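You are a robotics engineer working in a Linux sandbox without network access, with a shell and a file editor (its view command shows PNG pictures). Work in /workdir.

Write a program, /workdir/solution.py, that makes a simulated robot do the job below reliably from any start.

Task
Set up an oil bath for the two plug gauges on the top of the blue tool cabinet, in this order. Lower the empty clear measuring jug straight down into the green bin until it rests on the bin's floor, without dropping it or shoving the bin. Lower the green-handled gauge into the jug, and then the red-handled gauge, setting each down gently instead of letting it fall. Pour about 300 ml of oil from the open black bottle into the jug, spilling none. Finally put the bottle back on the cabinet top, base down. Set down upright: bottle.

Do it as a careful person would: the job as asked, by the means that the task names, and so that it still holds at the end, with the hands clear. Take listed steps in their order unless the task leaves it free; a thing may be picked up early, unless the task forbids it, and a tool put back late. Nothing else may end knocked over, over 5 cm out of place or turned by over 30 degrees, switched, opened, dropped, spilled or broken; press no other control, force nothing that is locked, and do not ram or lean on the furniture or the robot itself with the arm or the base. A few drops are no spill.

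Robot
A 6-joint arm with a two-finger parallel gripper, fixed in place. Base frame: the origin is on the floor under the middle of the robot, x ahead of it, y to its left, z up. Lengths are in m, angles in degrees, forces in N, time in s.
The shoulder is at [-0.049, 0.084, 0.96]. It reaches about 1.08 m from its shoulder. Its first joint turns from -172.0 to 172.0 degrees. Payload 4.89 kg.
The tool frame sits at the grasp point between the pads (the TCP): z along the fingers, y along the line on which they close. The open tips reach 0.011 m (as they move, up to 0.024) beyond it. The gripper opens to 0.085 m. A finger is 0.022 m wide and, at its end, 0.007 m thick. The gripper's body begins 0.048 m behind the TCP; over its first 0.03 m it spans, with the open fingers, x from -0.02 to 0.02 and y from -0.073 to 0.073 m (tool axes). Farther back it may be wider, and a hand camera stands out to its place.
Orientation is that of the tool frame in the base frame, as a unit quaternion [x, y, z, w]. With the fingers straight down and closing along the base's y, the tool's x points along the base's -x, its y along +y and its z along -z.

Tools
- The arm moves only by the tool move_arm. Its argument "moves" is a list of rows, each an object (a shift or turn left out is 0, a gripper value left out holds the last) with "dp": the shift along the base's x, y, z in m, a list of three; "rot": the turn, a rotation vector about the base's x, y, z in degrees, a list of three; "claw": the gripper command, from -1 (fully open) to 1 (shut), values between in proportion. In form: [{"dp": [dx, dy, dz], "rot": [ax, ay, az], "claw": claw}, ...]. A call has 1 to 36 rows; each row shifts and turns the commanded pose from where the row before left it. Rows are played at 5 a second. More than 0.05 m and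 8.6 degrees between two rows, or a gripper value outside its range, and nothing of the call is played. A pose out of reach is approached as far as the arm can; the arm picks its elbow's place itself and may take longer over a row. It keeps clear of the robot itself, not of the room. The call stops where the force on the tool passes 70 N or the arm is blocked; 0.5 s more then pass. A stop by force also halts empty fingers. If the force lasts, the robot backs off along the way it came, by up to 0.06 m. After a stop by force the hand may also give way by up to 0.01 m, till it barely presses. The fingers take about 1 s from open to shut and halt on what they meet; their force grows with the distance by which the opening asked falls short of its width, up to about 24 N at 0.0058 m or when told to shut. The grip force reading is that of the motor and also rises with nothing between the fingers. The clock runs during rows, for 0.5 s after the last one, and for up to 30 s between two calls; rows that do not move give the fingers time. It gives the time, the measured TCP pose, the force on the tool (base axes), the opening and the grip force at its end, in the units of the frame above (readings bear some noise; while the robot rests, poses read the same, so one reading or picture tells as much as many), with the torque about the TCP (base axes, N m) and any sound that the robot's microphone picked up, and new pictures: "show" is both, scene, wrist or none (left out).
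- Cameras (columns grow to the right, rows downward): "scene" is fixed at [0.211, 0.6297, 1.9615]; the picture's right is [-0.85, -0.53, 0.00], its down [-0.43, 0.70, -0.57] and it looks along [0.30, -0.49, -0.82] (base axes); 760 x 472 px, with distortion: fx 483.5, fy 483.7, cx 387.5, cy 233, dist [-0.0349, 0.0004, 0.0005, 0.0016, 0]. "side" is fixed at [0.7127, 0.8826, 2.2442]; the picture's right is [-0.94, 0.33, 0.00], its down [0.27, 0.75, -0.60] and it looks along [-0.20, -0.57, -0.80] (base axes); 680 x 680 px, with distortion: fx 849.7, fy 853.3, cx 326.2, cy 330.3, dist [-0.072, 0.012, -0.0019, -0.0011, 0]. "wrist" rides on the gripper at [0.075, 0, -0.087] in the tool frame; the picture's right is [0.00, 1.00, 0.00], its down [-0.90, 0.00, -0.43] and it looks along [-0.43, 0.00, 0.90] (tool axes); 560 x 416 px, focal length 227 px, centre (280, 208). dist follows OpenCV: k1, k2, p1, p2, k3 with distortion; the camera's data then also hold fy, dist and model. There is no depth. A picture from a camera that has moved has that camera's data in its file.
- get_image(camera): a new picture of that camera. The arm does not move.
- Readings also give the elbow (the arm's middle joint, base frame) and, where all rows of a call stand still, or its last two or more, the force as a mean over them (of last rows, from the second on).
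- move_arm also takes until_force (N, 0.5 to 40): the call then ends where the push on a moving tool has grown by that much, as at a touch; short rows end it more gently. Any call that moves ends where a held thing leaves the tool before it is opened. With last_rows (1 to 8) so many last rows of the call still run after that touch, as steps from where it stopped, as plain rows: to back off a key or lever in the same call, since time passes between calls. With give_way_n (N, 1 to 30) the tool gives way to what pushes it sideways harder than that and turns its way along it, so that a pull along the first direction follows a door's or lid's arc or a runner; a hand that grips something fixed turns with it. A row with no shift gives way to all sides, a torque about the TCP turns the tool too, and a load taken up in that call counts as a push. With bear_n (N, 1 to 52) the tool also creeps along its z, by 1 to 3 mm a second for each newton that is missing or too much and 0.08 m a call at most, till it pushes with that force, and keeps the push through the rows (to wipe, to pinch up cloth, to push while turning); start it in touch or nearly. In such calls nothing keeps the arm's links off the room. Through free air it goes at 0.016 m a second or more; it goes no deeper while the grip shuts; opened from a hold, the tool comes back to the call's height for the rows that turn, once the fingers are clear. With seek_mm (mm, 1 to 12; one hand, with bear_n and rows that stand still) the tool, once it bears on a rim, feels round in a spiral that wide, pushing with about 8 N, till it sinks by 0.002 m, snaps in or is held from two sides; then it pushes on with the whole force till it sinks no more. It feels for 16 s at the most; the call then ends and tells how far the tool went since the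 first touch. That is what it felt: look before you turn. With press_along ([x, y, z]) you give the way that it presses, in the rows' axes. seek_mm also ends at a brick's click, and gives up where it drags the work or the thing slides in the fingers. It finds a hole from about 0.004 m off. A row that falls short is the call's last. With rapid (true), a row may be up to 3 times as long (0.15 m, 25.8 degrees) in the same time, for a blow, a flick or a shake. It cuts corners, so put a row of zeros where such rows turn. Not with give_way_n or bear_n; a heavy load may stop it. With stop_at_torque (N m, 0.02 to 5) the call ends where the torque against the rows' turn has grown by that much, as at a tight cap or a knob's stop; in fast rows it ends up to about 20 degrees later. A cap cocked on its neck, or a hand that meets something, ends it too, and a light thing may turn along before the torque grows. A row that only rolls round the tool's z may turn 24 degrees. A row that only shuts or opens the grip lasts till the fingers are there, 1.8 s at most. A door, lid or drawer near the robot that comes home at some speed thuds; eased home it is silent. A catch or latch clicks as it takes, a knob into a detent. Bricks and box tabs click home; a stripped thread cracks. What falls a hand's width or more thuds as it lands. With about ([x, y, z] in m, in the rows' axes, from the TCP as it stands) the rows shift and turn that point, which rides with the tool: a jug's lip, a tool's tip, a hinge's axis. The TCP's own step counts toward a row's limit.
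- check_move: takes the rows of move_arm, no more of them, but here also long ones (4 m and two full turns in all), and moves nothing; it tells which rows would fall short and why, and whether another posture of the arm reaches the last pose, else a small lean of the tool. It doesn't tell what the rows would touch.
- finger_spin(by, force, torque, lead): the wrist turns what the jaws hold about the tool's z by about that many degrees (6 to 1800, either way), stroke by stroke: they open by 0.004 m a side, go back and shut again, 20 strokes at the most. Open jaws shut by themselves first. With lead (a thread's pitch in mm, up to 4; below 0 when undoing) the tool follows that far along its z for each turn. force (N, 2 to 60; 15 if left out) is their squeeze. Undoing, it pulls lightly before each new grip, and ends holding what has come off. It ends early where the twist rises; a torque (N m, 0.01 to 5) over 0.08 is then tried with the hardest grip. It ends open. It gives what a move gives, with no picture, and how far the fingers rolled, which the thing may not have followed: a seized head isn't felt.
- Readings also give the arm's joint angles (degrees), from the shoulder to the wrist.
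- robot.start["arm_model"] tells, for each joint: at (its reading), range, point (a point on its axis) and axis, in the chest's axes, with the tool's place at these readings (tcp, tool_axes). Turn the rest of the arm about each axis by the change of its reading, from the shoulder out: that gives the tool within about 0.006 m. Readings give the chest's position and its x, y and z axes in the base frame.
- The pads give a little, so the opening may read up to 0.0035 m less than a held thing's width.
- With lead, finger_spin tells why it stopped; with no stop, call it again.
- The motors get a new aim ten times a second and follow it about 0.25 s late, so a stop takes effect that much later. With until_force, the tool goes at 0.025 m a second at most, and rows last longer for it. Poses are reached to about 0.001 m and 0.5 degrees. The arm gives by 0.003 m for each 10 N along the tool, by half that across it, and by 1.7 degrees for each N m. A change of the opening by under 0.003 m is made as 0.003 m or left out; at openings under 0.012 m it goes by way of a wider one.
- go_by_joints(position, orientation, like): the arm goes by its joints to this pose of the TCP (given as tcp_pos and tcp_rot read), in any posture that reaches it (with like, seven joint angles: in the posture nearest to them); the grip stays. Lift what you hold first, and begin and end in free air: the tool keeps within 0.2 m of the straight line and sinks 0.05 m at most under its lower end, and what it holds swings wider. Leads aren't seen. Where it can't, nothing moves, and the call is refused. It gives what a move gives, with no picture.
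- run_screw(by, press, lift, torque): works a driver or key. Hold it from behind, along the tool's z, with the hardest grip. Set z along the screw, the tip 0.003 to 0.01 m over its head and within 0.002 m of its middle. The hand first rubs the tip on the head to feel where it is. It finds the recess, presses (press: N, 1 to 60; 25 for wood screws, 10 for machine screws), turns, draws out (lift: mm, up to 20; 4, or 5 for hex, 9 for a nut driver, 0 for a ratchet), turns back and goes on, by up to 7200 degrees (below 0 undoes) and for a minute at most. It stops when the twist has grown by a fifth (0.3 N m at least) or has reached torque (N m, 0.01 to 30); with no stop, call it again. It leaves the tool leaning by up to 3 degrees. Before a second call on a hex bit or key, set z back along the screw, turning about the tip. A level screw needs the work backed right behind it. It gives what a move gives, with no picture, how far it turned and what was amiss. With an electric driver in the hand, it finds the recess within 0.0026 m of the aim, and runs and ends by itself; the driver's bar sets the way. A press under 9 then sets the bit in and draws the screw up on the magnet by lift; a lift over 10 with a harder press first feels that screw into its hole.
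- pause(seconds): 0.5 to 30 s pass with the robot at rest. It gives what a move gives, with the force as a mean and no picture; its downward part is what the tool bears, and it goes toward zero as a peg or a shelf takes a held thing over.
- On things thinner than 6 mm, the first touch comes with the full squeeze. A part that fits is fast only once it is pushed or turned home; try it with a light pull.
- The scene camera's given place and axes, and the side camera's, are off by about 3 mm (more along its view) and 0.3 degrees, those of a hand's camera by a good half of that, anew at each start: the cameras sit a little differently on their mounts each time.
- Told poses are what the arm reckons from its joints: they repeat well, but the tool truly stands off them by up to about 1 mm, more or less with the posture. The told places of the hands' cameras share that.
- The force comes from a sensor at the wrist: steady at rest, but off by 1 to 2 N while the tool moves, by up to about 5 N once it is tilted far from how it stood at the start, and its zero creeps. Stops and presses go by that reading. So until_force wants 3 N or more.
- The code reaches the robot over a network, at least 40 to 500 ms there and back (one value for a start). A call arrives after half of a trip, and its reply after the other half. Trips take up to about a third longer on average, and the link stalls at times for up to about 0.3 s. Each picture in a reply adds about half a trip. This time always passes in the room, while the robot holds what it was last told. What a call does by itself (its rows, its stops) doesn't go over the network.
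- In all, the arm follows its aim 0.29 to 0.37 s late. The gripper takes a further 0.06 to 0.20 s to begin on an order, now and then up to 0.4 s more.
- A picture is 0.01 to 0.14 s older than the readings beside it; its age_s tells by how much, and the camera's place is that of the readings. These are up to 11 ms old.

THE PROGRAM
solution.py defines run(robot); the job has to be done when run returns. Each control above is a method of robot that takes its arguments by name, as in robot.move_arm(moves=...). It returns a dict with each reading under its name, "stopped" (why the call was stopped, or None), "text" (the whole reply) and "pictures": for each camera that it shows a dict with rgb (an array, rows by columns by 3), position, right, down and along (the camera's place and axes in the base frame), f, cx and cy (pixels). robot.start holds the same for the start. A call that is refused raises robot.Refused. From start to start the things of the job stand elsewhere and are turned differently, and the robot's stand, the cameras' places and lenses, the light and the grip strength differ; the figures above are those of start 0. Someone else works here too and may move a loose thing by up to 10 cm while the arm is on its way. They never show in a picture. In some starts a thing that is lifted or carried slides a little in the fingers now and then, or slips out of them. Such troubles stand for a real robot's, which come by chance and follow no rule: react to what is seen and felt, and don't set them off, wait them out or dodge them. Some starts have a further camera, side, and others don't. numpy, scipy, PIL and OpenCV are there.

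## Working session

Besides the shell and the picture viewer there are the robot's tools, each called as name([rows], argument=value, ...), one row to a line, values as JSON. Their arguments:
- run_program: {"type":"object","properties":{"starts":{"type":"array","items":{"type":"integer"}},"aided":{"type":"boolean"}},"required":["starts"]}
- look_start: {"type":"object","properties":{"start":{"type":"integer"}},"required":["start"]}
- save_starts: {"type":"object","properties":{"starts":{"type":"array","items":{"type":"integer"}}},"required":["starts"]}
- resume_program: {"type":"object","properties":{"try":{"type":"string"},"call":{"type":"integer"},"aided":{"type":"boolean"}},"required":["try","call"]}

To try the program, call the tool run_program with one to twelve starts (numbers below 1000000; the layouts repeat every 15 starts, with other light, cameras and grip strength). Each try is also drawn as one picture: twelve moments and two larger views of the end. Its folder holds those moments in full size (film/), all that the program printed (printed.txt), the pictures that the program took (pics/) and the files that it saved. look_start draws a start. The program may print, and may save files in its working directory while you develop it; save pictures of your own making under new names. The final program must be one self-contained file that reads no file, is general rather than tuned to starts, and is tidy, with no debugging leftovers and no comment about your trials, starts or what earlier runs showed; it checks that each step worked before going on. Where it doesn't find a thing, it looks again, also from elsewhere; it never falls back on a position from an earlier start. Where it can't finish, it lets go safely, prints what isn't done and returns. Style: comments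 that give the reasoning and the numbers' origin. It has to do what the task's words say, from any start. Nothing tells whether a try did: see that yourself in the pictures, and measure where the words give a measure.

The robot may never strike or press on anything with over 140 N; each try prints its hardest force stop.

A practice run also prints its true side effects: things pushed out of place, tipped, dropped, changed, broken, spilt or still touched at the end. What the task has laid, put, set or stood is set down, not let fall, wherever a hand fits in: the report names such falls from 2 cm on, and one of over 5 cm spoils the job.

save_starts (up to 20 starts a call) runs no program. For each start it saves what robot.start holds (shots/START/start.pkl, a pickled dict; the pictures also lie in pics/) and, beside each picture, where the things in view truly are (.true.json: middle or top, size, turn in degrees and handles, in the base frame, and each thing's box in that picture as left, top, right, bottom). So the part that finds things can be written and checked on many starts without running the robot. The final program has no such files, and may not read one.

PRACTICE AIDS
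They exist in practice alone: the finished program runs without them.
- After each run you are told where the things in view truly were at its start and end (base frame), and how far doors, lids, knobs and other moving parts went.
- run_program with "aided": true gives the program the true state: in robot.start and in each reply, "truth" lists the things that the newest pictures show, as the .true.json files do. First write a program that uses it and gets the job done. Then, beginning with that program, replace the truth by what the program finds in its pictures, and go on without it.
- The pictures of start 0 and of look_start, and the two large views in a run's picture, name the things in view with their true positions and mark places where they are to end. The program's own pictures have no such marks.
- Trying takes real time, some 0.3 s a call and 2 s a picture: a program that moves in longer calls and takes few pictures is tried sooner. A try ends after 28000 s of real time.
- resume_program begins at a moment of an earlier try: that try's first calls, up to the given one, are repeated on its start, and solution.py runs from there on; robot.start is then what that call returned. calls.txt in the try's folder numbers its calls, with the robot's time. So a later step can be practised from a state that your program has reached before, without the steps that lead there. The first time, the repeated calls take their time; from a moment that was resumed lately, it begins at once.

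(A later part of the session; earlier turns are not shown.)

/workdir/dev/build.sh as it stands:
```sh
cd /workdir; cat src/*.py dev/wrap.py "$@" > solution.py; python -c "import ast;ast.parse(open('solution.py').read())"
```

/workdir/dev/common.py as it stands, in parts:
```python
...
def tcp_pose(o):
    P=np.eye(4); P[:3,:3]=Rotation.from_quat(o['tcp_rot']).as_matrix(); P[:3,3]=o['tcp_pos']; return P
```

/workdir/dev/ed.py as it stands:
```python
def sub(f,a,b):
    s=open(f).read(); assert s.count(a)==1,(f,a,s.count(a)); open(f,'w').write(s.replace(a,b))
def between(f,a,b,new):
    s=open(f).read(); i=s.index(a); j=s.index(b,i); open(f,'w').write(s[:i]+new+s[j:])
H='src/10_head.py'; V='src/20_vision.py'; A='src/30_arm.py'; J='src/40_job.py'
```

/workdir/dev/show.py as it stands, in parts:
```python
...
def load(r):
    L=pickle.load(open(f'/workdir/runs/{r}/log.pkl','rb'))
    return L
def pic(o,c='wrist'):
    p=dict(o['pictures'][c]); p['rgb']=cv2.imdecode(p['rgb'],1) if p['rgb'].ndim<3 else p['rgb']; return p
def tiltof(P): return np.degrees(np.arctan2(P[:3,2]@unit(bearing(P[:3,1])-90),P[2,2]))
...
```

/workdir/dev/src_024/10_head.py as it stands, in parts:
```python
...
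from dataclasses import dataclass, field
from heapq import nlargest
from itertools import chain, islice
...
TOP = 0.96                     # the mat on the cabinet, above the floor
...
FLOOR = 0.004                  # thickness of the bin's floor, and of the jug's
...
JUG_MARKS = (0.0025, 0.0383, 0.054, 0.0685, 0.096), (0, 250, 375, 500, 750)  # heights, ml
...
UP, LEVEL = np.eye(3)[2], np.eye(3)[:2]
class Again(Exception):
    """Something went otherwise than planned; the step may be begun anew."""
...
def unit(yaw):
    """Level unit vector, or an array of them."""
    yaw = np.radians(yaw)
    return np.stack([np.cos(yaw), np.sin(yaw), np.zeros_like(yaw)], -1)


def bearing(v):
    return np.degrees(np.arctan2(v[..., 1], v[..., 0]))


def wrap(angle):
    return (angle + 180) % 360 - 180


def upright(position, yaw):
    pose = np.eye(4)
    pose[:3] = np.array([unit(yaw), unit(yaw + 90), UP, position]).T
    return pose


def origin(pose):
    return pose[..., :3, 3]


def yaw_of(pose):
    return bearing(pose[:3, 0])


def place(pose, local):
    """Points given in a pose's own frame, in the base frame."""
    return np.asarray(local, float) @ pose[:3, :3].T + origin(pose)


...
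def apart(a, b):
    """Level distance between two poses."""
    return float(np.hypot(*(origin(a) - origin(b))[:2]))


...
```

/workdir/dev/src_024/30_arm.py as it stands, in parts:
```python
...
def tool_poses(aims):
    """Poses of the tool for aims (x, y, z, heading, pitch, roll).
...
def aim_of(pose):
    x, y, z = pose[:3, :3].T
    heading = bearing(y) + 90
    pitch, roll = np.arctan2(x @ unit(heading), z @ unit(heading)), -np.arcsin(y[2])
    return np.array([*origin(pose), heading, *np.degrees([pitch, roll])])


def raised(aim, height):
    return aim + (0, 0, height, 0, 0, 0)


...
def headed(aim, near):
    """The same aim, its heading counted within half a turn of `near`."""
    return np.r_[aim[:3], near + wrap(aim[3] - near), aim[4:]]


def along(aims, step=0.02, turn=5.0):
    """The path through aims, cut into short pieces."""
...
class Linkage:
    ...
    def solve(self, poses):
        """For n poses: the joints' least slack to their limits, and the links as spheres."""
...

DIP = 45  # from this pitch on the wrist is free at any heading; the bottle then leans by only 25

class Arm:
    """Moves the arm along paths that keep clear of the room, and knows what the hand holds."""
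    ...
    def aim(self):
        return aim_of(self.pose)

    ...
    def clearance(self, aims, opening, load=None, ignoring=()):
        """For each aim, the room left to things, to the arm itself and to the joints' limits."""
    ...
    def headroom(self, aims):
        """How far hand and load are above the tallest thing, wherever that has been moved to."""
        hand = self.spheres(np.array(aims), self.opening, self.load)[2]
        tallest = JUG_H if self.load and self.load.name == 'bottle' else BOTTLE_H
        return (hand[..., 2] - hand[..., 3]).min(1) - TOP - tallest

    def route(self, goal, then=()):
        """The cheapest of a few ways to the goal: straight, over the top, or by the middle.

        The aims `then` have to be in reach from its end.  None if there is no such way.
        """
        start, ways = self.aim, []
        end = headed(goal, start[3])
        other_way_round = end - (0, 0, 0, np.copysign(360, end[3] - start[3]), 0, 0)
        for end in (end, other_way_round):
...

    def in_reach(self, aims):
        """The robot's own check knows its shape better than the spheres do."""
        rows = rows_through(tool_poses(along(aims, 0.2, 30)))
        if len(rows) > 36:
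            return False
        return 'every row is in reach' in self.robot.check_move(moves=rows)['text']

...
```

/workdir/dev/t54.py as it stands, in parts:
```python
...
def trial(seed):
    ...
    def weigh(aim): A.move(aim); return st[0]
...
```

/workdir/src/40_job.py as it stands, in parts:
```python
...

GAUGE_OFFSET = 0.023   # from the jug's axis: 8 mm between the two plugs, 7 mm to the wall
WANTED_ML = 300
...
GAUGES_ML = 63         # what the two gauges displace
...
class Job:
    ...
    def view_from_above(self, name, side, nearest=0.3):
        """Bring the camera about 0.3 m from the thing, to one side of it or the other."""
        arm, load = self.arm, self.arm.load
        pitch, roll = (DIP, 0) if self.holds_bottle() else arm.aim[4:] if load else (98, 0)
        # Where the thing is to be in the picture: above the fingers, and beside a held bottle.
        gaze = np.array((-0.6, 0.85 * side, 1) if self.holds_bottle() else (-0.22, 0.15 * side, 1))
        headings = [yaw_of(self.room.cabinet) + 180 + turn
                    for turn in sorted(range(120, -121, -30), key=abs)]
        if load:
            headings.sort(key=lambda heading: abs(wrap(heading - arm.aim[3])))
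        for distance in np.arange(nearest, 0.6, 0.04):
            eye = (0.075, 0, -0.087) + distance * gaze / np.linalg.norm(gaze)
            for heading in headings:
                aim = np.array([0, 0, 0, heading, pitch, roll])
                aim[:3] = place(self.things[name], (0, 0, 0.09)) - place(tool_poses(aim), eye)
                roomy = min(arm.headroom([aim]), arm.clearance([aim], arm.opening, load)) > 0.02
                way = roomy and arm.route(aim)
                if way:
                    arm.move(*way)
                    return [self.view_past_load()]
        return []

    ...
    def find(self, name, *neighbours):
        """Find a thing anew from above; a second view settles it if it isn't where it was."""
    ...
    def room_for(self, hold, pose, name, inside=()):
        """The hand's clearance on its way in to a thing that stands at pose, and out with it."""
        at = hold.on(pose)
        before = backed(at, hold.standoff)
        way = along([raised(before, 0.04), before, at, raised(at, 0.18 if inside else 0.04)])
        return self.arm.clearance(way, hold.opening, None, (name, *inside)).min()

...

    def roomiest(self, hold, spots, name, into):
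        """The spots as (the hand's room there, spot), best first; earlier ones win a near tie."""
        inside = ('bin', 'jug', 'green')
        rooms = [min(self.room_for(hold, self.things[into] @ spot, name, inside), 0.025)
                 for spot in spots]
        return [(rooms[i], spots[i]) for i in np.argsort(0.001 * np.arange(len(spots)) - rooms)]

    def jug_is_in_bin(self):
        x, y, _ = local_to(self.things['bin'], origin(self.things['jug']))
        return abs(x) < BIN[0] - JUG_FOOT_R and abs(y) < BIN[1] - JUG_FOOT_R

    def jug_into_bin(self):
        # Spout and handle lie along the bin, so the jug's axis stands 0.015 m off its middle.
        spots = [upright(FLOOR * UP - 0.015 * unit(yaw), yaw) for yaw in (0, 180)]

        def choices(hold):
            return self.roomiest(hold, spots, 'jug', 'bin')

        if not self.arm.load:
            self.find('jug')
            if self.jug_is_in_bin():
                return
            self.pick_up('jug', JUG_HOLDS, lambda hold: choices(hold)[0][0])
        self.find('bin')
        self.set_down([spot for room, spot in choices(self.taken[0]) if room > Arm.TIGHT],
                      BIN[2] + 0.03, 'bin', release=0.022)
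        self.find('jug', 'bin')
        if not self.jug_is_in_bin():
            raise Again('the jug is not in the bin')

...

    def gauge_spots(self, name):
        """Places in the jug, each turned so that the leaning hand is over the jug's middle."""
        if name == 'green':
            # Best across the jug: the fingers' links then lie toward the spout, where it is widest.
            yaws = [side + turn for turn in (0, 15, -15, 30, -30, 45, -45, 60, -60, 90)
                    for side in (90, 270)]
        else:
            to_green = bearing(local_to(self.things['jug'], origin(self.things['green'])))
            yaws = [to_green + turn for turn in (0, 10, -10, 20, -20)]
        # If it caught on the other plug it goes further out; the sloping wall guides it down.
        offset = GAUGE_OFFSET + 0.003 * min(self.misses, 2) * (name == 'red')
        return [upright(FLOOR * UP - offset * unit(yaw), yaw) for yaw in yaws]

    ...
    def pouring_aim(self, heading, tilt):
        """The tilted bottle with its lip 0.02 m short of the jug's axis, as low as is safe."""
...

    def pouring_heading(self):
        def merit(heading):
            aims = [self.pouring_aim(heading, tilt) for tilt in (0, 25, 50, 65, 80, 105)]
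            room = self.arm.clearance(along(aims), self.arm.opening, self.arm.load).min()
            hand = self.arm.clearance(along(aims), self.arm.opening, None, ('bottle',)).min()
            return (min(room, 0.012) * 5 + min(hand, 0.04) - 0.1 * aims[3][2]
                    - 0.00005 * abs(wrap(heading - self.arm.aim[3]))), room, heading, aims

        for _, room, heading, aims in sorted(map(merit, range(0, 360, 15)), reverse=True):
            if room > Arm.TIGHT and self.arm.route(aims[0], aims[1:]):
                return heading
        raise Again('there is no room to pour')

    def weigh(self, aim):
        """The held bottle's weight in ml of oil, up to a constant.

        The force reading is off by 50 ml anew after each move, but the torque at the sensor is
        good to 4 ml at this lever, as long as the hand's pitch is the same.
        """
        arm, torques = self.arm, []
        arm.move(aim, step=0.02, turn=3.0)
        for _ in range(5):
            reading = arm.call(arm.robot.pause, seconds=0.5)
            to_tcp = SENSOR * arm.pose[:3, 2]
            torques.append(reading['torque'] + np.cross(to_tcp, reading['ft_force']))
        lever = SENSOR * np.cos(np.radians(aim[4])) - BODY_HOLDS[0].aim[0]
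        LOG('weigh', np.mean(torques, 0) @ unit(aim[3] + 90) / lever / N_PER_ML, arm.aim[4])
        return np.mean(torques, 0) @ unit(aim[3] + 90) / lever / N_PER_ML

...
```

```bash
cd /workdir/dev; export OMP_NUM_THREADS=1 OPENBLAS_NUM_THREADS=1; cat > /tmp/d.py <<'EOF'
import sys; sys.path.insert(0,'/workdir/dev')
import t54; from t54 import *
np.set_printoptions(suppress=True,precision=2,linewidth=200)
rt=Arm.route
def route(self,goal,then=()):
    w=rt(self,goal,then)
    if self.load and self.load.name=='bottle':
        if w is not None and len(w)==6: print(np.array(w),file=sys.stderr)
        if w is None:
            start=self.aim
            for e in (0,360):
              end=headed(goal,start[3])+(0,0,0,e,0,0)
              for height in TOP+np.array([.3,.39]):
                up, down = (raised(aim, max(height - aim[2], 0)) for aim in (start, end))
                first, last = (np.r_[aim[:4], max(aim[4], DIP), aim[5]] for aim in (up, down))
                for x, y in ((-0.04, 0.0), (-0.04, 0.2), (0.06, 0.1)):
                    hub = place(self.room.cabinet, (x, y, height - TOP))
                    way=[start, up, np.r_[hub, first[3:]], np.r_[hub, last[3:]], down, end]
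                    print(e,hub,[('%.3f/%.0f'%(self.clearance(along([a,b]),self.opening,self.load).min(),self.linkage.solve(tool_poses(along([a,b])))[0].min())) for a,b in zip(way,way[1:])],file=sys.stderr)
            raise SystemExit
    return w
Arm.route=route
for s in map(int,sys.argv[1:]): trial(s)
EOF
python /tmp/d.py 34
```

```text
[[   0.32    0.4     1.1   -45.     20.     -0.  ]
 [   0.32    0.4     1.26  -45.     20.      0.  ]
 [   0.32    0.4     1.26  -45.     45.      0.  ]
 [   0.35    0.25    1.27 -255.     45.      0.  ]
 [   0.35    0.25    1.27 -255.     45.      0.  ]
 [   0.35    0.25    1.27 -255.     45.      0.  ]]
0 [0.39 0.49 1.26] ['0.042/24', '0.025/13', '-0.006/-3', '0.032/17', '0.026/16']
0 [0.25 0.63 1.26] ['0.042/24', '-0.010/-5', '-0.024/-12', '-0.024/-12', '0.026/16']
0 [0.39 0.63 1.26] ['0.042/24', '0.006/3', '-0.024/-12', '-0.024/-12', '0.026/16']
0 [0.39 0.49 1.35] ['0.042/24', '0.025/13', '-0.006/-3', '0.022/14', '0.022/16']
0 [0.25 0.63 1.35] ['0.042/24', '-0.010/-5', '-0.024/-12', '-0.024/-12', '0.022/16']
0 [0.39 0.63 1.35] ['0.042/24', '0.006/3', '-0.024/-12', '-0.024/-12', '0.022/16']
360 [0.39 0.49 1.26] ['0.042/24', '0.025/13', '-0.024/-12', '0.032/17', '0.026/16']
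360 [0.25 0.63 1.26] ['0.042/24', '-0.010/-5', '-0.024/-12', '-0.024/-12', '0.026/16']
360 [0.39 0.63 1.26] ['0.042/24', '0.006/3', '-0.054/-12', '-0.024/-12', '0.026/16']
360 [0.39 0.49 1.35] ['0.042/24', '0.025/13', '-0.025/-12', '0.022/14', '0.022/16']
360 [0.25 0.63 1.35] ['0.042/24', '-0.010/-5', '-0.024/-12', '-0.024/-12', '0.022/16']
360 [0.39 0.63 1.35] ['0.042/24', '0.006/3', '-0.054/-12', '-0.024/-12', '0.022/16']
```

```bash
cd /workdir; python - <<'EOF'
import sys; sys.path.insert(0,'dev')
from ed import *
between(A,"    def route(self, goal, then=()):","    def in_reach",
'''    def ways(self, goal, hubs):
        """Ways to the goal: straight, over the top, or turning the hand above one of the hubs."""
        start = self.aim
        end = headed(goal, start[3])
        other_way_round = end - (0, 0, 0, np.copysign(360, end[3] - start[3]), 0, 0)
        for end in (end, other_way_round):
            yield [start, end]
            for height in TOP + np.array([0.2, 0.3, 0.39]):
                up, down = (raised(aim, max(height - aim[2], 0)) for aim in (start, end))
                # A level hand is cramped at some headings; dipped, it gets past them.
                first, last = (np.r_[aim[:4], max(aim[4], DIP), aim[5]] for aim in (up, down))
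                yield [start, up, down, end]
                yield [start, up, first, last, down, end]
                for x, y in hubs:
                    hub = place(self.room.cabinet, (x, y, height - TOP))
                    yield [start, up, np.r_[hub, first[3:]], np.r_[hub, last[3:]], down, end]
                    yield [start, np.r_[hub, (first[3:] + last[3:]) / 2], end]

    def cost(self, way):
        """A way's length, with extra for tight places and for sweeping low over the mat."""
        path = along(way)
        room, steps = self.clearance(path, self.opening, self.load), np.diff(path, axis=0)
        # The way out of a tight place is straight up, or one that gets no tighter.
        rising = np.delete(abs(path - way[0]), 2, 1).max(1) < 1e-6
        leaving = np.logical_and.accumulate(rising | (np.diff(room, prepend=-1) > 0))
        if not (leaving | (room > self.TIGHT)).all():
            return np.inf
        length = np.linalg.norm(steps * np.repeat((1, 0.002), 3), axis=1).sum()
        tight, low = (self.MARGIN - room).clip(0), (self.MARGIN - self.headroom(path)).clip(0, 0.1)
        return length + 4 * tight.sum() + 40 * low[1:] @ np.hypot(*steps.T[:2])

    def route(self, goal, then=()):
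        """The cheapest clear way to the goal with the aims `then` in reach after it, or None."""
        # Hubs over the middle of the mat mostly do; if not, some all over it and in front of it.
        for hubs in ([(-0.04, 0.0), (-0.04, 0.2), (0.06, 0.1)],
                     [(x, y) for x in (-0.25, -0.15, 0.05) for y in (-0.18, -0.06, 0.06, 0.25)]):
            costed = [(self.cost(way), way) for way in self.ways(goal, hubs)]
            for cost, way in nsmallest(15, costed, key=lambda entry: entry[0]):
                if cost < np.inf and self.in_reach(way + [headed(aim, way[-1][3]) for aim in then]):
                    return way
        return None

''')
sub(H,"from heapq import nlargest","from heapq import nlargest, nsmallest")
sub(A,"DIP = 45  # from this pitch on the wrist is free at any heading; the bottle then leans by only 25",
 "DIP = 45  # a pitch that frees the wrist at most headings; a held bottle then leans by only 25")

between(J,"    def roomiest(self, hold","    def jug_is_in_bin",
'''    def roomiest(self, hold, spots, name, into, later=None):
        """The spots as (the hand's room there, spot), best first; earlier ones win a near tie."""
        inside = ('bin', 'jug', 'green')
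        rooms = [min(self.room_for(hold, self.things[into] @ spot, name, inside),
                     later(spot) if later else np.inf, 0.025) for spot in spots]
        return [(rooms[i], spots[i]) for i in np.argsort(0.001 * np.arange(len(spots)) - rooms)]

''')
between(J,"    def gauge_spots(self, name):","        if not self.arm.load:\n            self.find(name)\n            if self.gauge_is_in_jug",
'''    def gauge_spots(self, other=None):
        """Places in the jug, each turned so that the leaning hand is over the jug's middle.

        `other` is the pose, in the jug's frame, of a gauge that is there already.
        """
        if other is None:
            # Best across the jug: the fingers' links then lie toward the spout, where it is widest.
            offset = GAUGE_OFFSET
            yaws = [side + turn for turn in both_ways(15, 75) + [90] for side in (90, 270)]
        else:
            # Best opposite the other; 60 degrees off that, 5 mm are left between the plugs.  If it
            # caught on the other plug it goes further out, and the sloping wall guides it down.
            offset = GAUGE_OFFSET + 0.003 * min(self.misses, 2)
            yaws = [bearing(origin(other)) + turn for turn in both_ways(15, 60)]
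        return [upright(FLOOR * UP - offset * unit(yaw), yaw) for yaw in yaws]

    def gauge_into_jug(self, name):
        def choices(hold):
            if name == 'red':
                green = np.linalg.inv(self.things['jug']) @ self.things['green']
                return self.roomiest(hold, self.gauge_spots(green), name, 'jug')

            def room_for_red(green):
                room, red = self.roomiest(hold, self.gauge_spots(green), name, 'jug')[0]
                return room * (apart(red, green) / (2 * GAUGE_OFFSET)) ** 6  # the closer, the worse

            return self.roomiest(hold, self.gauge_spots(), name, 'jug', room_for_red)

''')
sub(J,"""        headings = [yaw_of(self.room.cabinet) + 180 + turn
                    for turn in sorted(range(120, -121, -30), key=abs)]
""","""        headings = [yaw_of(self.room.cabinet) + 180 + turn for turn in both_ways(30, 120)]
""")
sub(H,"def upright(position, yaw):",'''def both_ways(step, most):
    """Turns to either side, the small ones first."""
    return sorted(range(most, -most - 1, -step), key=abs)


def upright(position, yaw):''')
sub(J,"8 mm between the two plugs, 7 mm to the wall","11 mm between the two plugs, 6 mm to the wall")
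EOF
cd dev; export OMP_NUM_THREADS=1 OPENBLAS_NUM_THREADS=1; time python t54.py x 25 29 34 0
```

```text
25 slack 7 12s search ['bin'] jug 
29 slack 9 19s search ['bin'] jug | pouring the oil: there is no room to pour FAIL
4 failed 1 max time 18.893455873
real	0m31.060s
user	0m54.566s
sys	0m1.767s
```

```bash
cd /workdir/dev; export OMP_NUM_THREADS=1 OPENBLAS_NUM_THREADS=1; python - <<'EOF'
from show import *
o=[]
for r in sorted(os.listdir('../runs')):
    if r[:3] in ('023','024'):
        L=load(r); m=[a for k,a in L if k=='log' and a[0]=='meter']; o.append('%.0f-%.0f'%(next(a[1] for a in m if a[2]>0),m[-1][1]))
print(*o)
EOF
cat > /tmp/d.py <<'EOF'
import sys; sys.path.insert(0,'/workdir/dev')
import t54; from t54 import *
np.set_printoptions(suppress=True,precision=3,linewidth=200)
def ph(self):
    for h in range(0,360,30):
        aims=[self.pouring_aim(h,t) for t in (0,25,50,65,80,90,105)]
        print(round(wrap(h-yaw_of(self.room.cabinet))),self.arm.clearance(aims,self.arm.opening,self.arm.load),self.arm.linkage.solve(tool_poses(aims))[0].round(),file=sys.stderr)
    raise SystemExit
Job.pouring_heading=ph
for s in map(int,sys.argv[1:]): trial(s)
EOF
python /tmp/d.py 29
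```

```text
80-90 72-85 80-89 84-89 72-88 80-91 72-84 68-97 80-90 80-87 72-88 80-92 76-89 80-90 92-94 48-93 84-88 80-94 80-94 72-84 76-92 92-93 80-92 80-9045 [-0.053 -0.044 -0.034 -0.01   0.018  0.02   0.02 ] [-0.  1.  6. 11. 16. 20. 13.]
75 [-0.058 -0.058 -0.057 -0.054 -0.024 -0.024 -0.024] [-12. -12. -12. -12. -12. -12. -12.]
105 [-0.058 -0.058 -0.057 -0.055 -0.024 -0.024 -0.024] [-12. -12. -12. -12. -12. -12. -12.]
135 [-0.114 -0.106 -0.063 -0.042 -0.043 -0.039 -0.038] [-12. -12. -12. -12. -12. -12. -12.]
165 [-0.189 -0.177 -0.119 -0.094 -0.093 -0.086 -0.087] [-12. -12. -12. -12. -12. -12. -12.]
-165 [-0.189 -0.177 -0.119 -0.094 -0.093 -0.086 -0.087] [-12. -12. -12. -12. -12. -12. -12.]
-135 [-0.114 -0.106 -0.063 -0.042 -0.043 -0.039 -0.038] [-12. -12. -12. -12. -12. -12. -12.]
-105 [ 0.014 -0.024  0.02   0.018  0.018  0.02   0.02 ] [ 11. -12.  14.  15.  17.  18.  21.]
-75 [-0.016  0.018  0.02   0.018  0.018  0.02  -0.007] [-8. 20. 39. 35. 30. 22. -3.]
-45 [ 0.012  0.018  0.02   0.021  0.018  0.02  -0.024] [  6.  17.  20.  19.  16.  14. -12.]
-15 [ 0.003  0.015  0.019  0.018  0.015  0.012 -0.024] [  1.   8.  10.   9.   7.   6. -12.]
15 [ 0.006  0.008  0.019  0.018  0.02   0.023 -0.024] [  3.   4.  10.  14.  18.  21. -12.]
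```

```bash
cd /workdir; python - <<'EOF'
import sys; sys.path.insert(0,'dev')
from ed import *
between(J,"    def pouring_heading(self):","    def weigh(self, aim):",
'''    def pouring_heading(self):
        """The side to pour from: one with room for the hand, that lets the lip come low."""
        arm = self.arm

        def merit(heading, steepest):
            aims = [self.pouring_aim(heading, tilt) for tilt in (0, 25, 50, 65, 80, steepest)]
            room = arm.clearance(along(aims), arm.opening, arm.load).min()
            hand = arm.clearance(along(aims), arm.opening, None, ('bottle',)).min()
            return (min(room, 0.012) * 5 + min(hand, 0.04) - 0.1 * aims[3][2]
                    - 0.00005 * abs(wrap(heading - arm.aim[3]))), room, heading, aims

        # A bottle that is half full needs a tilt of about 95 degrees; more is kept in hand if it can be.
        for steepest in (105, 95):
            sides = sorted((merit(heading, steepest) for heading in range(0, 360, 15)), reverse=True)
            for _, room, heading, aims in sides:
                if room > Arm.TIGHT and arm.route(aims[0], aims[1:]):
                    return heading
        raise Again('there is no room to pour')

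'''.replace("# A bottle that is half full needs a tilt of about 95 degrees; more is kept in hand if it can be.","# A half-full bottle has to be tilted by about 95 degrees; better if there is room for more.").replace("""sides = sorted((merit(heading, steepest) for heading in range(0, 360, 15)), reverse=True)
            for _, room, heading, aims in sides:""","""sides = [merit(heading, steepest) for heading in range(0, 360, 15)]
            for _, room, heading, aims in sorted(sides, reverse=True):"""))
EOF
awk 'length>100 {print FILENAME":"FNR": "$0}' src/*.py | cut -c5-; cd dev; export OMP_NUM_THREADS=1 OPENBLAS_NUM_THREADS=1; python t54.py x 29; (python t54.py 100 400 > /tmp/rand1.txt 2>&1 &) ; cd ..; bash dev/build.sh
```

```text
Traceback (most recent call last):
  File "/workdir/dev/t54.py", line 82, in <module>
    seeds=range(int(sys.argv[1]),int(sys.argv[2])) if len(sys.argv)==3 else map(int,sys.argv[2:])
                ~~~^^^^^^^^^^^^^
ValueError: invalid literal for int() with base 10: 'x'
```

run_program(starts=[112,113,114,130,131,132,133,134,135,137,138,141], aided=false)

```text
start 112: the program ran to its end; ended at 477 s after 308 calls; force stops 0; side effects: none; picture: runs/026_start112/film.png
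truly, at the start (base frame, m): measuring jug middle [0.505, 0.328, 1.032], turned 155.0 degrees; parts bin middle [0.587, -0.133, 1.022], turned -88.0 degrees; green plug gauge middle [0.732, 0.171, 1.008], turned -43.0 degrees; red plug gauge middle [0.716, 0.31, 1.008], turned -171.0 degrees; motor oil bottle middle [0.491, 0.047, 1.071], turned 143.0 degrees; tool cabinet top top [0.618, 0.07, 0.96], turned -90.0 degrees; box of panel pins middle [0.462, -0.491, 1.398], turned -85.0 degrees
truly, at the end (base frame, m): measuring jug middle [0.587, -0.134, 1.036], turned 180.0 degrees; parts bin middle [0.587, -0.133, 1.022], turned -88.0 degrees; green plug gauge middle [0.601, -0.11, 1.016], turned 60.0 degrees; red plug gauge middle [0.602, -0.154, 1.016], turned 99.0 degrees; motor oil bottle middle [0.489, 0.139, 1.071], turned 152.0 degrees; tool cabinet top top [0.618, 0.07, 0.96], turned -90.0 degrees; ink pad middle [0.68, 0.077, 0.968], turned -90.0 degrees; rubber stamp middle [0.68, 0.217, 0.999], turned -90.0 degrees; lid middle [0.78, 0.017, 0.971], turned -90.0 degrees; top tool cabinet drawer middle [0.516, 0.07, 0.863], slid to 0.0 (shut 0.0, open 0.375)
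truly, parts that move: top tool cabinet drawer slides from 0 (shut) to 375 (open) mm: 0 at the start, 0 to 0 on the way, 0 at the end; second tool cabinet drawer slides from 0 (shut) to 375 (open) mm: 0 at the start, 0 to 0 on the way, 0 at the end; third tool cabinet drawer slides from 0 (shut) to 375 (open) mm: 0 at the start, 0 to 0 on the way, 0 at the end
Oil by weight: 301 ml; by its level: 338 ml
Done.

start 113: the program ran to its end; ended at 620 s after 375 calls; force stops 0; side effects: none; picture: runs/026_start113/film.png
truly, at the start (base frame, m): measuring jug middle [0.577, 0.251, 1.032], turned 161.0 degrees; parts bin middle [0.581, -0.208, 1.022], turned 97.0 degrees; green plug gauge middle [0.76, 0.322, 1.008], turned 38.0 degrees; red plug gauge middle [0.795, 0.191, 1.008], turned -117.0 degrees; motor oil bottle middle [0.531, -0.041, 1.071], turned 171.0 degrees; tool cabinet top top [0.618, 0.02, 0.96], turned -90.0 degrees
truly, at the end (base frame, m): measuring jug middle [0.581, -0.207, 1.036], turned 9.0 degrees; parts bin middle [0.581, -0.208, 1.022], turned 97.0 degrees; green plug gauge middle [0.577, -0.23, 1.016], turned -36.0 degrees; red plug gauge middle [0.559, -0.188, 1.016], turned -4.0 degrees; motor oil bottle middle [0.472, 0.042, 1.071], turned 28.0 degrees; tool cabinet top top [0.618, 0.02, 0.96], turned -90.0 degrees; ink pad middle [0.71, 0.06, 0.968], turned -90.0 degrees; rubber stamp middle [0.71, 0.2, 0.999], turned -90.0 degrees; lid middle [0.81, 0.0, 0.971], turned -90.0 degrees; top tool cabinet drawer middle [0.516, 0.02, 0.863], slid to 0.0 (shut 0.0, open 0.375)
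truly, parts that move: top tool cabinet drawer slides from 0 (shut) to 375 (open) mm: 0 at the start, 0 to 0 on the way, 0 at the end; second tool cabinet drawer slides from 0 (shut) to 375 (open) mm: 0 at the start, 0 to 0 on the way, 0 at the end; third tool cabinet drawer slides from 0 (shut) to 375 (open) mm: 0 at the start, 0 to 0 on the way, 0 at the end
Oil by weight: 281 ml; by its level: 327 ml
Done.

start 114: the program ran to its end; ended at 786 s after 508 calls; force stops 0; side effects: none; picture: runs/026_start114/film.png
truly, at the start (base frame, m): measuring jug middle [0.535, 0.306, 1.032], turned -90.0 degrees; parts bin middle [0.693, -0.107, 1.022], turned 87.0 degrees; green plug gauge middle [0.802, 0.232, 1.008], turned 51.0 degrees; red plug gauge middle [0.773, 0.357, 1.008], turned -1.0 degrees; motor oil bottle middle [0.486, 0.159, 1.071], turned -161.0 degrees; tool cabinet top top [0.618, 0.07, 0.96], turned -90.0 degrees; box of panel pins middle [0.462, -0.491, 1.398], turned -85.0 degrees
truly, at the end (base frame, m): measuring jug middle [0.69, -0.107, 1.036], turned 174.0 degrees; parts bin middle [0.693, -0.107, 1.022], turned 87.0 degrees; green plug gauge middle [0.704, -0.086, 1.016], turned 135.0 degrees; red plug gauge middle [0.702, -0.13, 1.016], turned -92.0 degrees; motor oil bottle middle [0.486, 0.159, 1.071], turned -161.0 degrees; tool cabinet top top [0.618, 0.07, 0.96], turned -90.0 degrees; lid middle [0.78, 0.077, 0.971], turned -90.0 degrees; ink pad middle [0.68, 0.137, 0.968], turned -90.0 degrees; rubber stamp middle [0.68, 0.277, 0.999], turned -90.0 degrees; top tool cabinet drawer middle [0.516, 0.07, 0.863], slid to 0.0 (shut 0.0, open 0.375)
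truly, parts that move: top tool cabinet drawer slides from 0 (shut) to 375 (open) mm: 0 at the start, 0 to 0 on the way, 0 at the end; second tool cabinet drawer slides from 0 (shut) to 375 (open) mm: 0 at the start, 0 to 0 on the way, 0 at the end; third tool cabinet drawer slides from 0 (shut) to 375 (open) mm: 0 at the start, 0 to 0 on the way, 0 at the end
pouring the oil: only 277 ml have run out
Oil by weight: 306 ml; by its level: 385 ml
checking the oil: that is not about 300 ml
Not done: checking the oil

start 130: the program ran to its end; ended at 596 s after 358 calls; force stops 0; side effects: none; picture: runs/026_start130/film.png
truly, at the start (base frame, m): measuring jug middle [0.481, 0.238, 1.032], turned -35.0 degrees; parts bin middle [0.582, -0.089, 1.022], turned -101.0 degrees; green plug gauge middle [0.8, 0.238, 1.008], turned -159.0 degrees; red plug gauge middle [0.816, 0.34, 1.008], turned -103.0 degrees; motor oil bottle middle [0.51, 0.068, 1.071], turned 0.0 degrees; tool cabinet top top [0.618, 0.07, 0.96], turned -90.0 degrees
truly, at the end (base frame, m): measuring jug middle [0.581, -0.092, 1.036], turned 168.0 degrees; parts bin middle [0.582, -0.089, 1.022], turned -101.0 degrees; green plug gauge middle [0.599, -0.073, 1.016], turned -74.0 degrees; red plug gauge middle [0.59, -0.115, 1.016], turned 168.0 degrees; motor oil bottle middle [0.478, 0.152, 1.071], turned -149.0 degrees; tool cabinet top top [0.618, 0.07, 0.96], turned -90.0 degrees; ink pad middle [0.68, 0.128, 0.968], turned -90.0 degrees; rubber stamp middle [0.68, 0.268, 0.999], turned -90.0 degrees; lid middle [0.78, 0.068, 0.971], turned -90.0 degrees; top tool cabinet drawer middle [0.516, 0.07, 0.863], slid to 0.0 (shut 0.0, open 0.375)
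truly, parts that move: top tool cabinet drawer slides from 0 (shut) to 375 (open) mm: 0 at the start, 0 to 0 on the way, 0 at the end; second tool cabinet drawer slides from 0 (shut) to 375 (open) mm: 0 at the start, 0 to 0 on the way, 0 at the end; third tool cabinet drawer slides from 0 (shut) to 375 (open) mm: 0 at the start, 0 to 0 on the way, 0 at the end
Oil by weight: 308 ml; by its level: 302 ml
Done.

start 131: the program ran to its end; ended at 411 s after 264 calls; force stops 0; side effects: none; picture: runs/026_start131/film.png
truly, at the start (base frame, m): measuring jug middle [0.476, 0.281, 1.032], turned 32.0 degrees; parts bin middle [0.56, -0.129, 1.022], turned 88.0 degrees; green plug gauge middle [0.693, 0.329, 1.008], turned -49.0 degrees; red plug gauge middle [0.771, 0.201, 1.008], turned -110.0 degrees; motor oil bottle middle [0.438, 0.095, 1.071], turned 156.0 degrees; tool cabinet top top [0.568, 0.07, 0.96], turned -90.0 degrees
truly, at the end (base frame, m): measuring jug middle [0.557, -0.127, 1.036], turned -1.0 degrees; parts bin middle [0.56, -0.129, 1.022], turned 88.0 degrees; green plug gauge middle [0.543, -0.15, 1.016], turned -140.0 degrees; red plug gauge middle [0.544, -0.103, 1.016], turned -21.0 degrees; motor oil bottle middle [0.434, 0.095, 1.071], turned 156.0 degrees; tool cabinet top top [0.568, 0.07, 0.96], turned -90.0 degrees; ink pad middle [0.63, 0.079, 0.968], turned -90.0 degrees; rubber stamp middle [0.63, 0.219, 0.999], turned -90.0 degrees; lid middle [0.73, 0.019, 0.971], turned -90.0 degrees; top tool cabinet drawer middle [0.466, 0.07, 0.863], slid to 0.0 (shut 0.0, open 0.375)
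truly, parts that move: top tool cabinet drawer slides from 0 (shut) to 375 (open) mm: 0 at the start, 0 to 0 on the way, 0 at the end; second tool cabinet drawer slides from 0 (shut) to 375 (open) mm: 0 at the start, 0 to 0 on the way, 0 at the end; third tool cabinet drawer slides from 0 (shut) to 375 (open) mm: 0 at the start, 0 to 0 on the way, 0 at the end
Oil by weight: 295 ml; by its level: 302 ml
Done.

start 132: the program ran to its end; ended at 450 s after 286 calls; force stops 0; side effects: none; picture: runs/026_start132/film.png
truly, at the start (base frame, m): measuring jug middle [0.466, 0.281, 1.032], turned 3.0 degrees; parts bin middle [0.472, -0.13, 1.022], turned 94.0 degrees; green plug gauge middle [0.584, 0.385, 1.008], turned -71.0 degrees; red plug gauge middle [0.705, 0.366, 1.008], turned 177.0 degrees; motor oil bottle middle [0.431, 0.04, 1.071], turned 60.0 degrees; tool cabinet top top [0.568, 0.07, 0.96], turned -90.0 degrees
truly, at the end (base frame, m): measuring jug middle [0.469, -0.128, 1.036], turned 3.0 degrees; parts bin middle [0.472, -0.13, 1.022], turned 94.0 degrees; green plug gauge middle [0.452, -0.105, 1.016], turned 22.0 degrees; red plug gauge middle [0.45, -0.15, 1.016], turned 75.0 degrees; motor oil bottle middle [0.43, 0.041, 1.071], turned 60.0 degrees; tool cabinet top top [0.568, 0.07, 0.96], turned -90.0 degrees; ink pad middle [0.658, 0.11, 0.968], turned -90.0 degrees; rubber stamp middle [0.658, 0.25, 0.999], turned -90.0 degrees; top tool cabinet drawer middle [0.466, 0.07, 0.863], slid to 0.0 (shut 0.0, open 0.375); lid middle [0.758, 0.05, 0.971], turned -90.0 degrees
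truly, parts that move: top tool cabinet drawer slides from 0 (shut) to 375 (open) mm: 0 at the start, 0 to 0 on the way, 0 at the end; second tool cabinet drawer slides from 0 (shut) to 375 (open) mm: 0 at the start, 0 to 0 on the way, 0 at the end; third tool cabinet drawer slides from 0 (shut) to 375 (open) mm: 0 at the start, 0 to 0 on the way, 0 at the end
Oil by weight: 297 ml; by its level: 327 ml
Done.

start 133: the program ran to its end; ended at 639 s after 358 calls; force stops 0; side effects: none; picture: runs/026_start133/film.png
truly, at the start (base frame, m): measuring jug middle [0.461, 0.307, 1.032], turned -105.0 degrees; parts bin middle [0.664, -0.069, 1.022], turned 3.0 degrees; green plug gauge middle [0.81, 0.285, 1.008], turned -135.0 degrees; red plug gauge middle [0.628, 0.333, 1.008], turned 6.0 degrees; motor oil bottle middle [0.453, 0.024, 1.071], turned 95.0 degrees; tool cabinet top top [0.618, 0.12, 0.96], turned -90.0 degrees
truly, at the end (base frame, m): measuring jug middle [0.664, -0.067, 1.036], turned -87.0 degrees; parts bin middle [0.664, -0.069, 1.022], turned 3.0 degrees; green plug gauge middle [0.638, -0.053, 1.016], turned 35.0 degrees; red plug gauge middle [0.686, -0.053, 1.016], turned 4.0 degrees; motor oil bottle middle [0.454, 0.016, 1.071], turned 94.0 degrees; tool cabinet top top [0.618, 0.12, 0.96], turned -90.0 degrees; ink pad middle [0.68, 0.121, 0.968], turned -90.0 degrees; rubber stamp middle [0.68, 0.261, 0.999], turned -90.0 degrees; lid middle [0.78, 0.061, 0.971], turned -90.0 degrees; top tool cabinet drawer middle [0.516, 0.12, 0.863], slid to 0.0 (shut 0.0, open 0.375)
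truly, parts that move: top tool cabinet drawer slides from 0 (shut) to 375 (open) mm: 0 at the start, 0 to 0 on the way, 0 at the end; second tool cabinet drawer slides from 0 (shut) to 375 (open) mm: 0 at the start, 0 to 0 on the way, 0 at the end; third tool cabinet drawer slides from 0 (shut) to 375 (open) mm: 0 at the start, 0 to 0 on the way, 0 at the end
Oil by weight: 301 ml; by its level: 321 ml
Done.

start 134: the program ran to its end; ended at 467 s after 281 calls; force stops 0; side effects: none; picture: runs/026_start134/film.png
truly, at the start (base frame, m): measuring jug middle [0.173, 0.535, 1.032], turned 135.0 degrees; parts bin middle [0.535, 0.427, 1.022], turned -43.0 degrees; green plug gauge middle [0.447, 0.741, 1.008], turned 45.0 degrees; red plug gauge middle [0.52, 0.702, 1.008], turned -117.0 degrees; motor oil bottle middle [0.336, 0.463, 1.071], turned -46.0 degrees; tool cabinet top top [0.423, 0.522, 0.96], turned -45.0 degrees
truly, at the end (base frame, m): measuring jug middle [0.534, 0.426, 1.036], turned -130.0 degrees; parts bin middle [0.535, 0.427, 1.022], turned -43.0 degrees; green plug gauge middle [0.525, 0.452, 1.016], turned 139.0 degrees; red plug gauge middle [0.56, 0.42, 1.016], turned 164.0 degrees; motor oil bottle middle [0.339, 0.459, 1.071], turned -47.0 degrees; tool cabinet top top [0.423, 0.522, 0.96], turned -45.0 degrees; ink pad middle [0.456, 0.612, 0.968], turned -45.0 degrees; rubber stamp middle [0.358, 0.711, 0.999], turned -45.0 degrees; lid middle [0.57, 0.641, 0.971], turned -45.0 degrees; top tool cabinet drawer middle [0.35, 0.45, 0.863], slid to 0.0 (shut 0.0, open 0.375)
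truly, parts that move: top tool cabinet drawer slides from 0 (shut) to 375 (open) mm: 0 at the start, 0 to 0 on the way, 0 at the end; second tool cabinet drawer slides from 0 (shut) to 375 (open) mm: 0 at the start, 0 to 0 on the way, 0 at the end; third tool cabinet drawer slides from 0 (shut) to 375 (open) mm: 0 at the start, 0 to 0 on the way, 0 at the end
Oil by weight: 299 ml; by its level: 286 ml
Done.

start 135: the program ran to its end; ended at 535 s after 333 calls; force stops 0; side effects: none; picture: runs/026_start135/film.png
truly, at the start (base frame, m): measuring jug middle [0.484, 0.28, 1.032], turned -90.0 degrees; parts bin middle [0.555, -0.091, 1.022], turned -178.0 degrees; green plug gauge middle [0.681, 0.345, 1.008], turned 97.0 degrees; red plug gauge middle [0.767, 0.294, 1.008], turned 8.0 degrees; motor oil bottle middle [0.498, 0.104, 1.071], turned 157.0 degrees; tool cabinet top top [0.618, 0.12, 0.96], turned -90.0 degrees; box of panel pins middle [0.462, -0.441, 1.398], turned -85.0 degrees
truly, at the end (base frame, m): measuring jug middle [0.555, -0.092, 1.036], turned 92.0 degrees; parts bin middle [0.555, -0.091, 1.022], turned -178.0 degrees; green plug gauge middle [0.578, -0.107, 1.016], turned 87.0 degrees; red plug gauge middle [0.531, -0.105, 1.016], turned -174.0 degrees; motor oil bottle middle [0.497, 0.103, 1.071], turned 157.0 degrees; tool cabinet top top [0.618, 0.12, 0.96], turned -90.0 degrees; ink pad middle [0.68, 0.135, 0.968], turned -90.0 degrees; rubber stamp middle [0.68, 0.275, 0.999], turned -90.0 degrees; lid middle [0.78, 0.075, 0.971], turned -90.0 degrees; top tool cabinet drawer middle [0.516, 0.12, 0.863], slid to 0.0 (shut 0.0, open 0.375)
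truly, parts that move: top tool cabinet drawer slides from 0 (shut) to 375 (open) mm: 0 at the start, 0 to 0 on the way, 0 at the end; second tool cabinet drawer slides from 0 (shut) to 375 (open) mm: 0 at the start, 0 to 0 on the way, 0 at the end; third tool cabinet drawer slides from 0 (shut) to 375 (open) mm: 0 at the start, 0 to 0 on the way, 0 at the end
Oil by weight: 298 ml; by its level: 304 ml
Done.

start 137: the program ran to its end; ended at 377 s after 193 calls; force stops 0; side effects: none; picture: runs/026_start137/film.png
truly, at the start (base frame, m): measuring jug middle [0.531, 0.264, 1.032], turned 99.0 degrees; parts bin middle [0.651, -0.133, 1.022], turned 98.0 degrees; green plug gauge middle [0.804, 0.262, 1.008], turned 69.0 degrees; red plug gauge middle [0.853, 0.323, 1.008], turned 64.0 degrees; motor oil bottle middle [0.555, 0.09, 1.071], turned 134.0 degrees; tool cabinet top top [0.668, 0.07, 0.96], turned -90.0 degrees
truly, at the end (base frame, m): measuring jug middle [0.651, -0.132, 1.036], turned 7.0 degrees; parts bin middle [0.651, -0.133, 1.022], turned 98.0 degrees; green plug gauge middle [0.64, -0.155, 1.016], turned -14.0 degrees; red plug gauge middle [0.633, -0.107, 1.016], turned 162.0 degrees; motor oil bottle middle [0.544, 0.193, 1.071], turned 150.0 degrees; tool cabinet top top [0.668, 0.07, 0.96], turned -90.0 degrees; ink pad middle [0.73, 0.072, 0.968], turned -90.0 degrees; rubber stamp middle [0.73, 0.212, 0.999], turned -90.0 degrees; lid middle [0.83, 0.012, 0.971], turned -90.0 degrees; top tool cabinet drawer middle [0.566, 0.07, 0.863], slid to 0.0 (shut 0.0, open 0.375)
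truly, parts that move: top tool cabinet drawer slides from 0 (shut) to 375 (open) mm: 0 at the start, 0 to 0 on the way, 0 at the end; second tool cabinet drawer slides from 0 (shut) to 375 (open) mm: 0 at the start, 0 to 0 on the way, 0 at the end
pouring the oil: the oil bottle has been moved
pouring the oil: the oil bottle has been moved
pouring the oil: the oil bottle has been moved
pouring the oil: the oil bottle has been moved
pouring the oil: the oil bottle has been moved
pouring the oil: the oil bottle has been moved
Not done: pouring the oil; putting the bottle back; checking the oil

start 138: the program ran to its end; ended at 1133 s after 580 calls; force stops 0; side effects: none; picture: runs/026_start138/film.png
truly, at the start (base frame, m): measuring jug middle [0.486, 0.288, 1.032], turned -117.0 degrees; parts bin middle [0.593, -0.15, 1.022], turned -90.0 degrees; green plug gauge middle [0.727, 0.318, 1.008], turned -45.0 degrees; red plug gauge middle [0.755, 0.228, 1.008], turned 148.0 degrees; motor oil bottle middle [0.652, -0.03, 1.071], turned 1.0 degrees; tool cabinet top top [0.618, 0.07, 0.96], turned -90.0 degrees
truly, at the end (base frame, m): measuring jug middle [0.59, -0.15, 1.036], turned 180.0 degrees; parts bin middle [0.593, -0.15, 1.022], turned -90.0 degrees; green plug gauge middle [0.598, -0.129, 1.016], turned 73.0 degrees; red plug gauge middle [0.619, -0.165, 1.016], turned 104.0 degrees; motor oil bottle middle [0.574, 0.072, 1.071], turned -89.0 degrees; tool cabinet top top [0.618, 0.07, 0.96], turned -90.0 degrees; ink pad middle [0.703, 0.11, 0.968], turned -90.0 degrees; lid middle [0.803, 0.05, 0.971], turned -90.0 degrees; rubber stamp middle [0.703, 0.25, 0.999], turned -90.0 degrees; top tool cabinet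 drawer middle [0.516, 0.07, 0.863], slid to 0.0 (shut 0.0, open 0.375)
truly, parts that move: top tool cabinet drawer slides from 0 (shut) to 375 (open) mm: 0 at the start, 0 to 0 on the way, 0 at the end; second tool cabinet drawer slides from 0 (shut) to 375 (open) mm: 0 at the start, 0 to 0 on the way, 0 at the end; third tool cabinet drawer slides from 0 (shut) to 375 (open) mm: 0 at the start, 0 to 0 on the way, 0 at the end
pouring the oil: only 250 ml have run out
Oil by weight: 304 ml; by its level: 340 ml
Done.

start 141: the program ran to its end; ended at 886 s after 561 calls; force stops 0; side effects: none; picture: runs/026_start141/film.png
truly, at the start (base frame, m): measuring jug middle [0.496, 0.264, 1.032], turned -175.0 degrees; parts bin middle [0.687, -0.19, 1.022], turned 118.0 degrees; green plug gauge middle [0.803, 0.188, 1.008], turned 131.0 degrees; red plug gauge middle [0.76, 0.083, 1.008], turned 53.0 degrees; motor oil bottle middle [0.468, -0.089, 1.071], turned -41.0 degrees; tool cabinet top top [0.618, 0.02, 0.96], turned -90.0 degrees; ink pad middle [0.623, 0.06, 0.968], turned -90.0 degrees
truly, at the end (base frame, m): measuring jug middle [0.687, -0.188, 1.036], turned 28.0 degrees; parts bin middle [0.687, -0.19, 1.022], turned 118.0 degrees; green plug gauge middle [0.688, -0.216, 1.016], turned 70.0 degrees; red plug gauge middle [0.664, -0.172, 1.016], turned 166.0 degrees; motor oil bottle middle [0.464, -0.086, 1.071], turned -39.0 degrees; tool cabinet top top [0.618, 0.02, 0.96], turned -90.0 degrees; lid middle [0.723, 0.0, 0.971], turned -90.0 degrees; ink pad middle [0.623, 0.06, 0.968], turned -90.0 degrees; rubber stamp middle [0.623, 0.2, 0.999], turned -90.0 degrees; top tool cabinet drawer middle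 [0.516, 0.02, 0.863], slid to 0.0 (shut 0.0, open 0.375)
truly, parts that move: top tool cabinet drawer slides from 0 (shut) to 375 (open) mm: 0 at the start, 0 to 0 on the way, 0 at the end; second tool cabinet drawer slides from 0 (shut) to 375 (open) mm: 0 at the start, 0 to 0 on the way, 0 at the end; third tool cabinet drawer slides from 0 (shut) to 375 (open) mm: 0 at the start, 0 to 0 on the way, 0 at the end
pouring the oil: only 268 ml have run out
Oil by weight: 289 ml; by its level: 292 ml
Done.
```

```bash
cd /workdir/dev; cat /tmp/rand1.txt | cut -c1-200; cat > t55.py <<'EOF'
from show import *
for r in sys.argv[1:]:
    L=load(r); out=[]; ms=[]; first=None
    for k,a in L:
        if k!='log': continue
        if a[0]=='meter': ms.append(a)
        if a[0]=='weigh':
            first=first or a[1]
            if ms: out.append('[%s]'%' '.join('%.0f:%.0f'%(m[1],m[2]) for m in ms if m[2]>0 or m is ms[-1])); ms=[]
            out.append('W%.0f'%(first-a[1]))
        if a[0]=='grip' and first: out.append('g%.0f'%(tiltof(a[2])-tiltof(a[4])))
        if a[0]=='level': out.append('L%.0f'%(np.interp(a[1],*JUG_MARKS)-GAUGES_ML))
    print(r[4:],'%.0f'%(first or 0),*out)
EOF
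python t55.py 026_start114 026_start138 026_start141 026_start113 026_start112 026_start133
```

```text
134 slack -2 12s  
143 slack -3 14s  
146 slack -5 10s  
155 slack -12 9s  
164 slack 9 19s search ['bin'] jug 
172 slack -12 10s  
214 slack 9 12s search ['bin'] jug | pouring the oil: no clear way was found FAIL
244 slack -12 8s  
267 slack -9 13s  
279 slack 3 16s search ['bin'] jug 
285 slack 6 16s search ['bin'] jug 
286 slack -4 9s  
304 slack -12 14s  
306 slack 9 10s lowering the red gauge into the jug: the hand has no room at the red gauge FAIL
325 slack -5 8s  
326 slack 8 16s search ['bin'] jug 
338 slack -8 11s  
358 slack -3 7s  
397 slack -12 9s  
300 failed 2 max time 18.654609728999958
start114 886 W0 g-9 [64:15 68:11 72:48 76:138 79:179 81:216] W214 g-8 [80:12 83:38 84:72] W251 g-10 [84:28] W274 g-8 [80:11] W277 g-9 g-10 [87:23] W280 g-9 [88:17] W306 g-10 g-9 g-10 L385 L385
start138 724 W0 g0 g-3 [44:22 48:22 52:27 56:25 60:32 64:34 68:44 72:44 76:82 80:167 82:214] W163 g-1 g-2 [74:13 76:16 79:19 81:19 84:60 86:103 87:138] W261 g-2 g-3 [79:12 80:23] W255 g-2 g-4 [72:12 73:11 75:6 76:11 77:13 78:10 79:22 80:26] W250 g-2 g-5 g-1 [84:34] W242 g0 g-4 [87:36] W276 g-1 g-3 [90:14] W304 g-4 g-4 L346 L334
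start141 790 W0 g-1 [80:57 84:139 87:202] W229 g-1 [87:23 88:56] W268 g-1 [87:8 88:15] W274 g-1 [80:55] W268 g-1 g-1 [89:28] W274 g-1 [89:11] W280 g-2 [89:17] W289 g-2 g-2 L288 L296
start113 759 W0 g0 [52:26 56:38 60:43 64:47 68:45 72:45 76:44 80:46 84:106 88:186 89:218] W148 g-7 [84:23 86:73 87:110] W261 g-5 [90:10 91:24] W281 g-6 g-7 g-7 L325 L329
start112 882 W0 g-6 [76:69 80:162 82:198] W196 g-5 [84:32 87:68 88:109] W301 g-9 g-6 L342 L334
start133 905 W0 g-1 [80:19 84:95 88:177 89:225] W231 g-5 [86:27 88:49] W262 g-9 [85:21] W276 g-11 [84:16] W301 g-7 g-5 L312 L329
```

```bash
cd /workdir/dev; python - <<'EOF'
from show import *
L=load('026_start137'); n=0; ims=[]
for i,(k,a) in enumerate(L):
    if k not in('log','start'):
        n+=1
        if k=='get_image': im=pic(a[1],a[0]['camera']); cam=a[0]['camera']; ii=i
        if 'tcp_rot' in a[1]: P=tcp_pose(a[1])
    if k=='log' and a[0]=='sight' and a[1]=='bottle' and n>125 and n<165:
        f=lambda F:'%s %.0f q%.2f t%.0f'%(np.round(origin(F['pose'])[:2],3),yaw_of(F['pose'])%180,F['quality'],F['total'])
        print(n,ii,cam,np.round(aim_of(P),2)[:5],'same',f(a[2]),'other',f(a[3]),'last',np.round(origin(a[4])[:2],3),round(yaw_of(a[4])%180))
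EOF
```

```text
130 177 wrist [  0.54   0.05   1.25 179.98  97.68] same [0.554 0.089] 134 q0.49 t46 other [0.554 0.089] 134 q0.49 t46 last [0.554 0.089] 133
134 182 wrist [  0.55   0.09   1.23 133.74  89.97] same [0.556 0.089] 134 q0.57 t64 other [0.555 0.09 ] 134 q0.58 t64 last [0.554 0.089] 134
153 208 wrist [  0.53   0.15   1.25 179.79  97.8 ] same [0.545 0.193] 156 q0.42 t39 other [0.545 0.193] 156 q0.42 t39 last [0.545 0.192] 150
157 213 wrist [  0.62   0.11   1.19 163.86  52.19] same [0.545 0.192] 146 q0.59 t54 other [0.545 0.192] 146 q0.59 t54 last [0.545 0.193] 156
160 217 wrist [  0.53   0.15   1.25 179.9   97.91] same [0.544 0.192] 150 q0.39 t37 other [0.544 0.193] 157 q0.41 t39 last [0.545 0.192] 146
164 222 wrist [  0.62   0.1    1.19 164.22  52.14] same [0.544 0.192] 146 q0.56 t53 other [0.545 0.192] 145 q0.58 t53 last [0.544 0.193] 157
```

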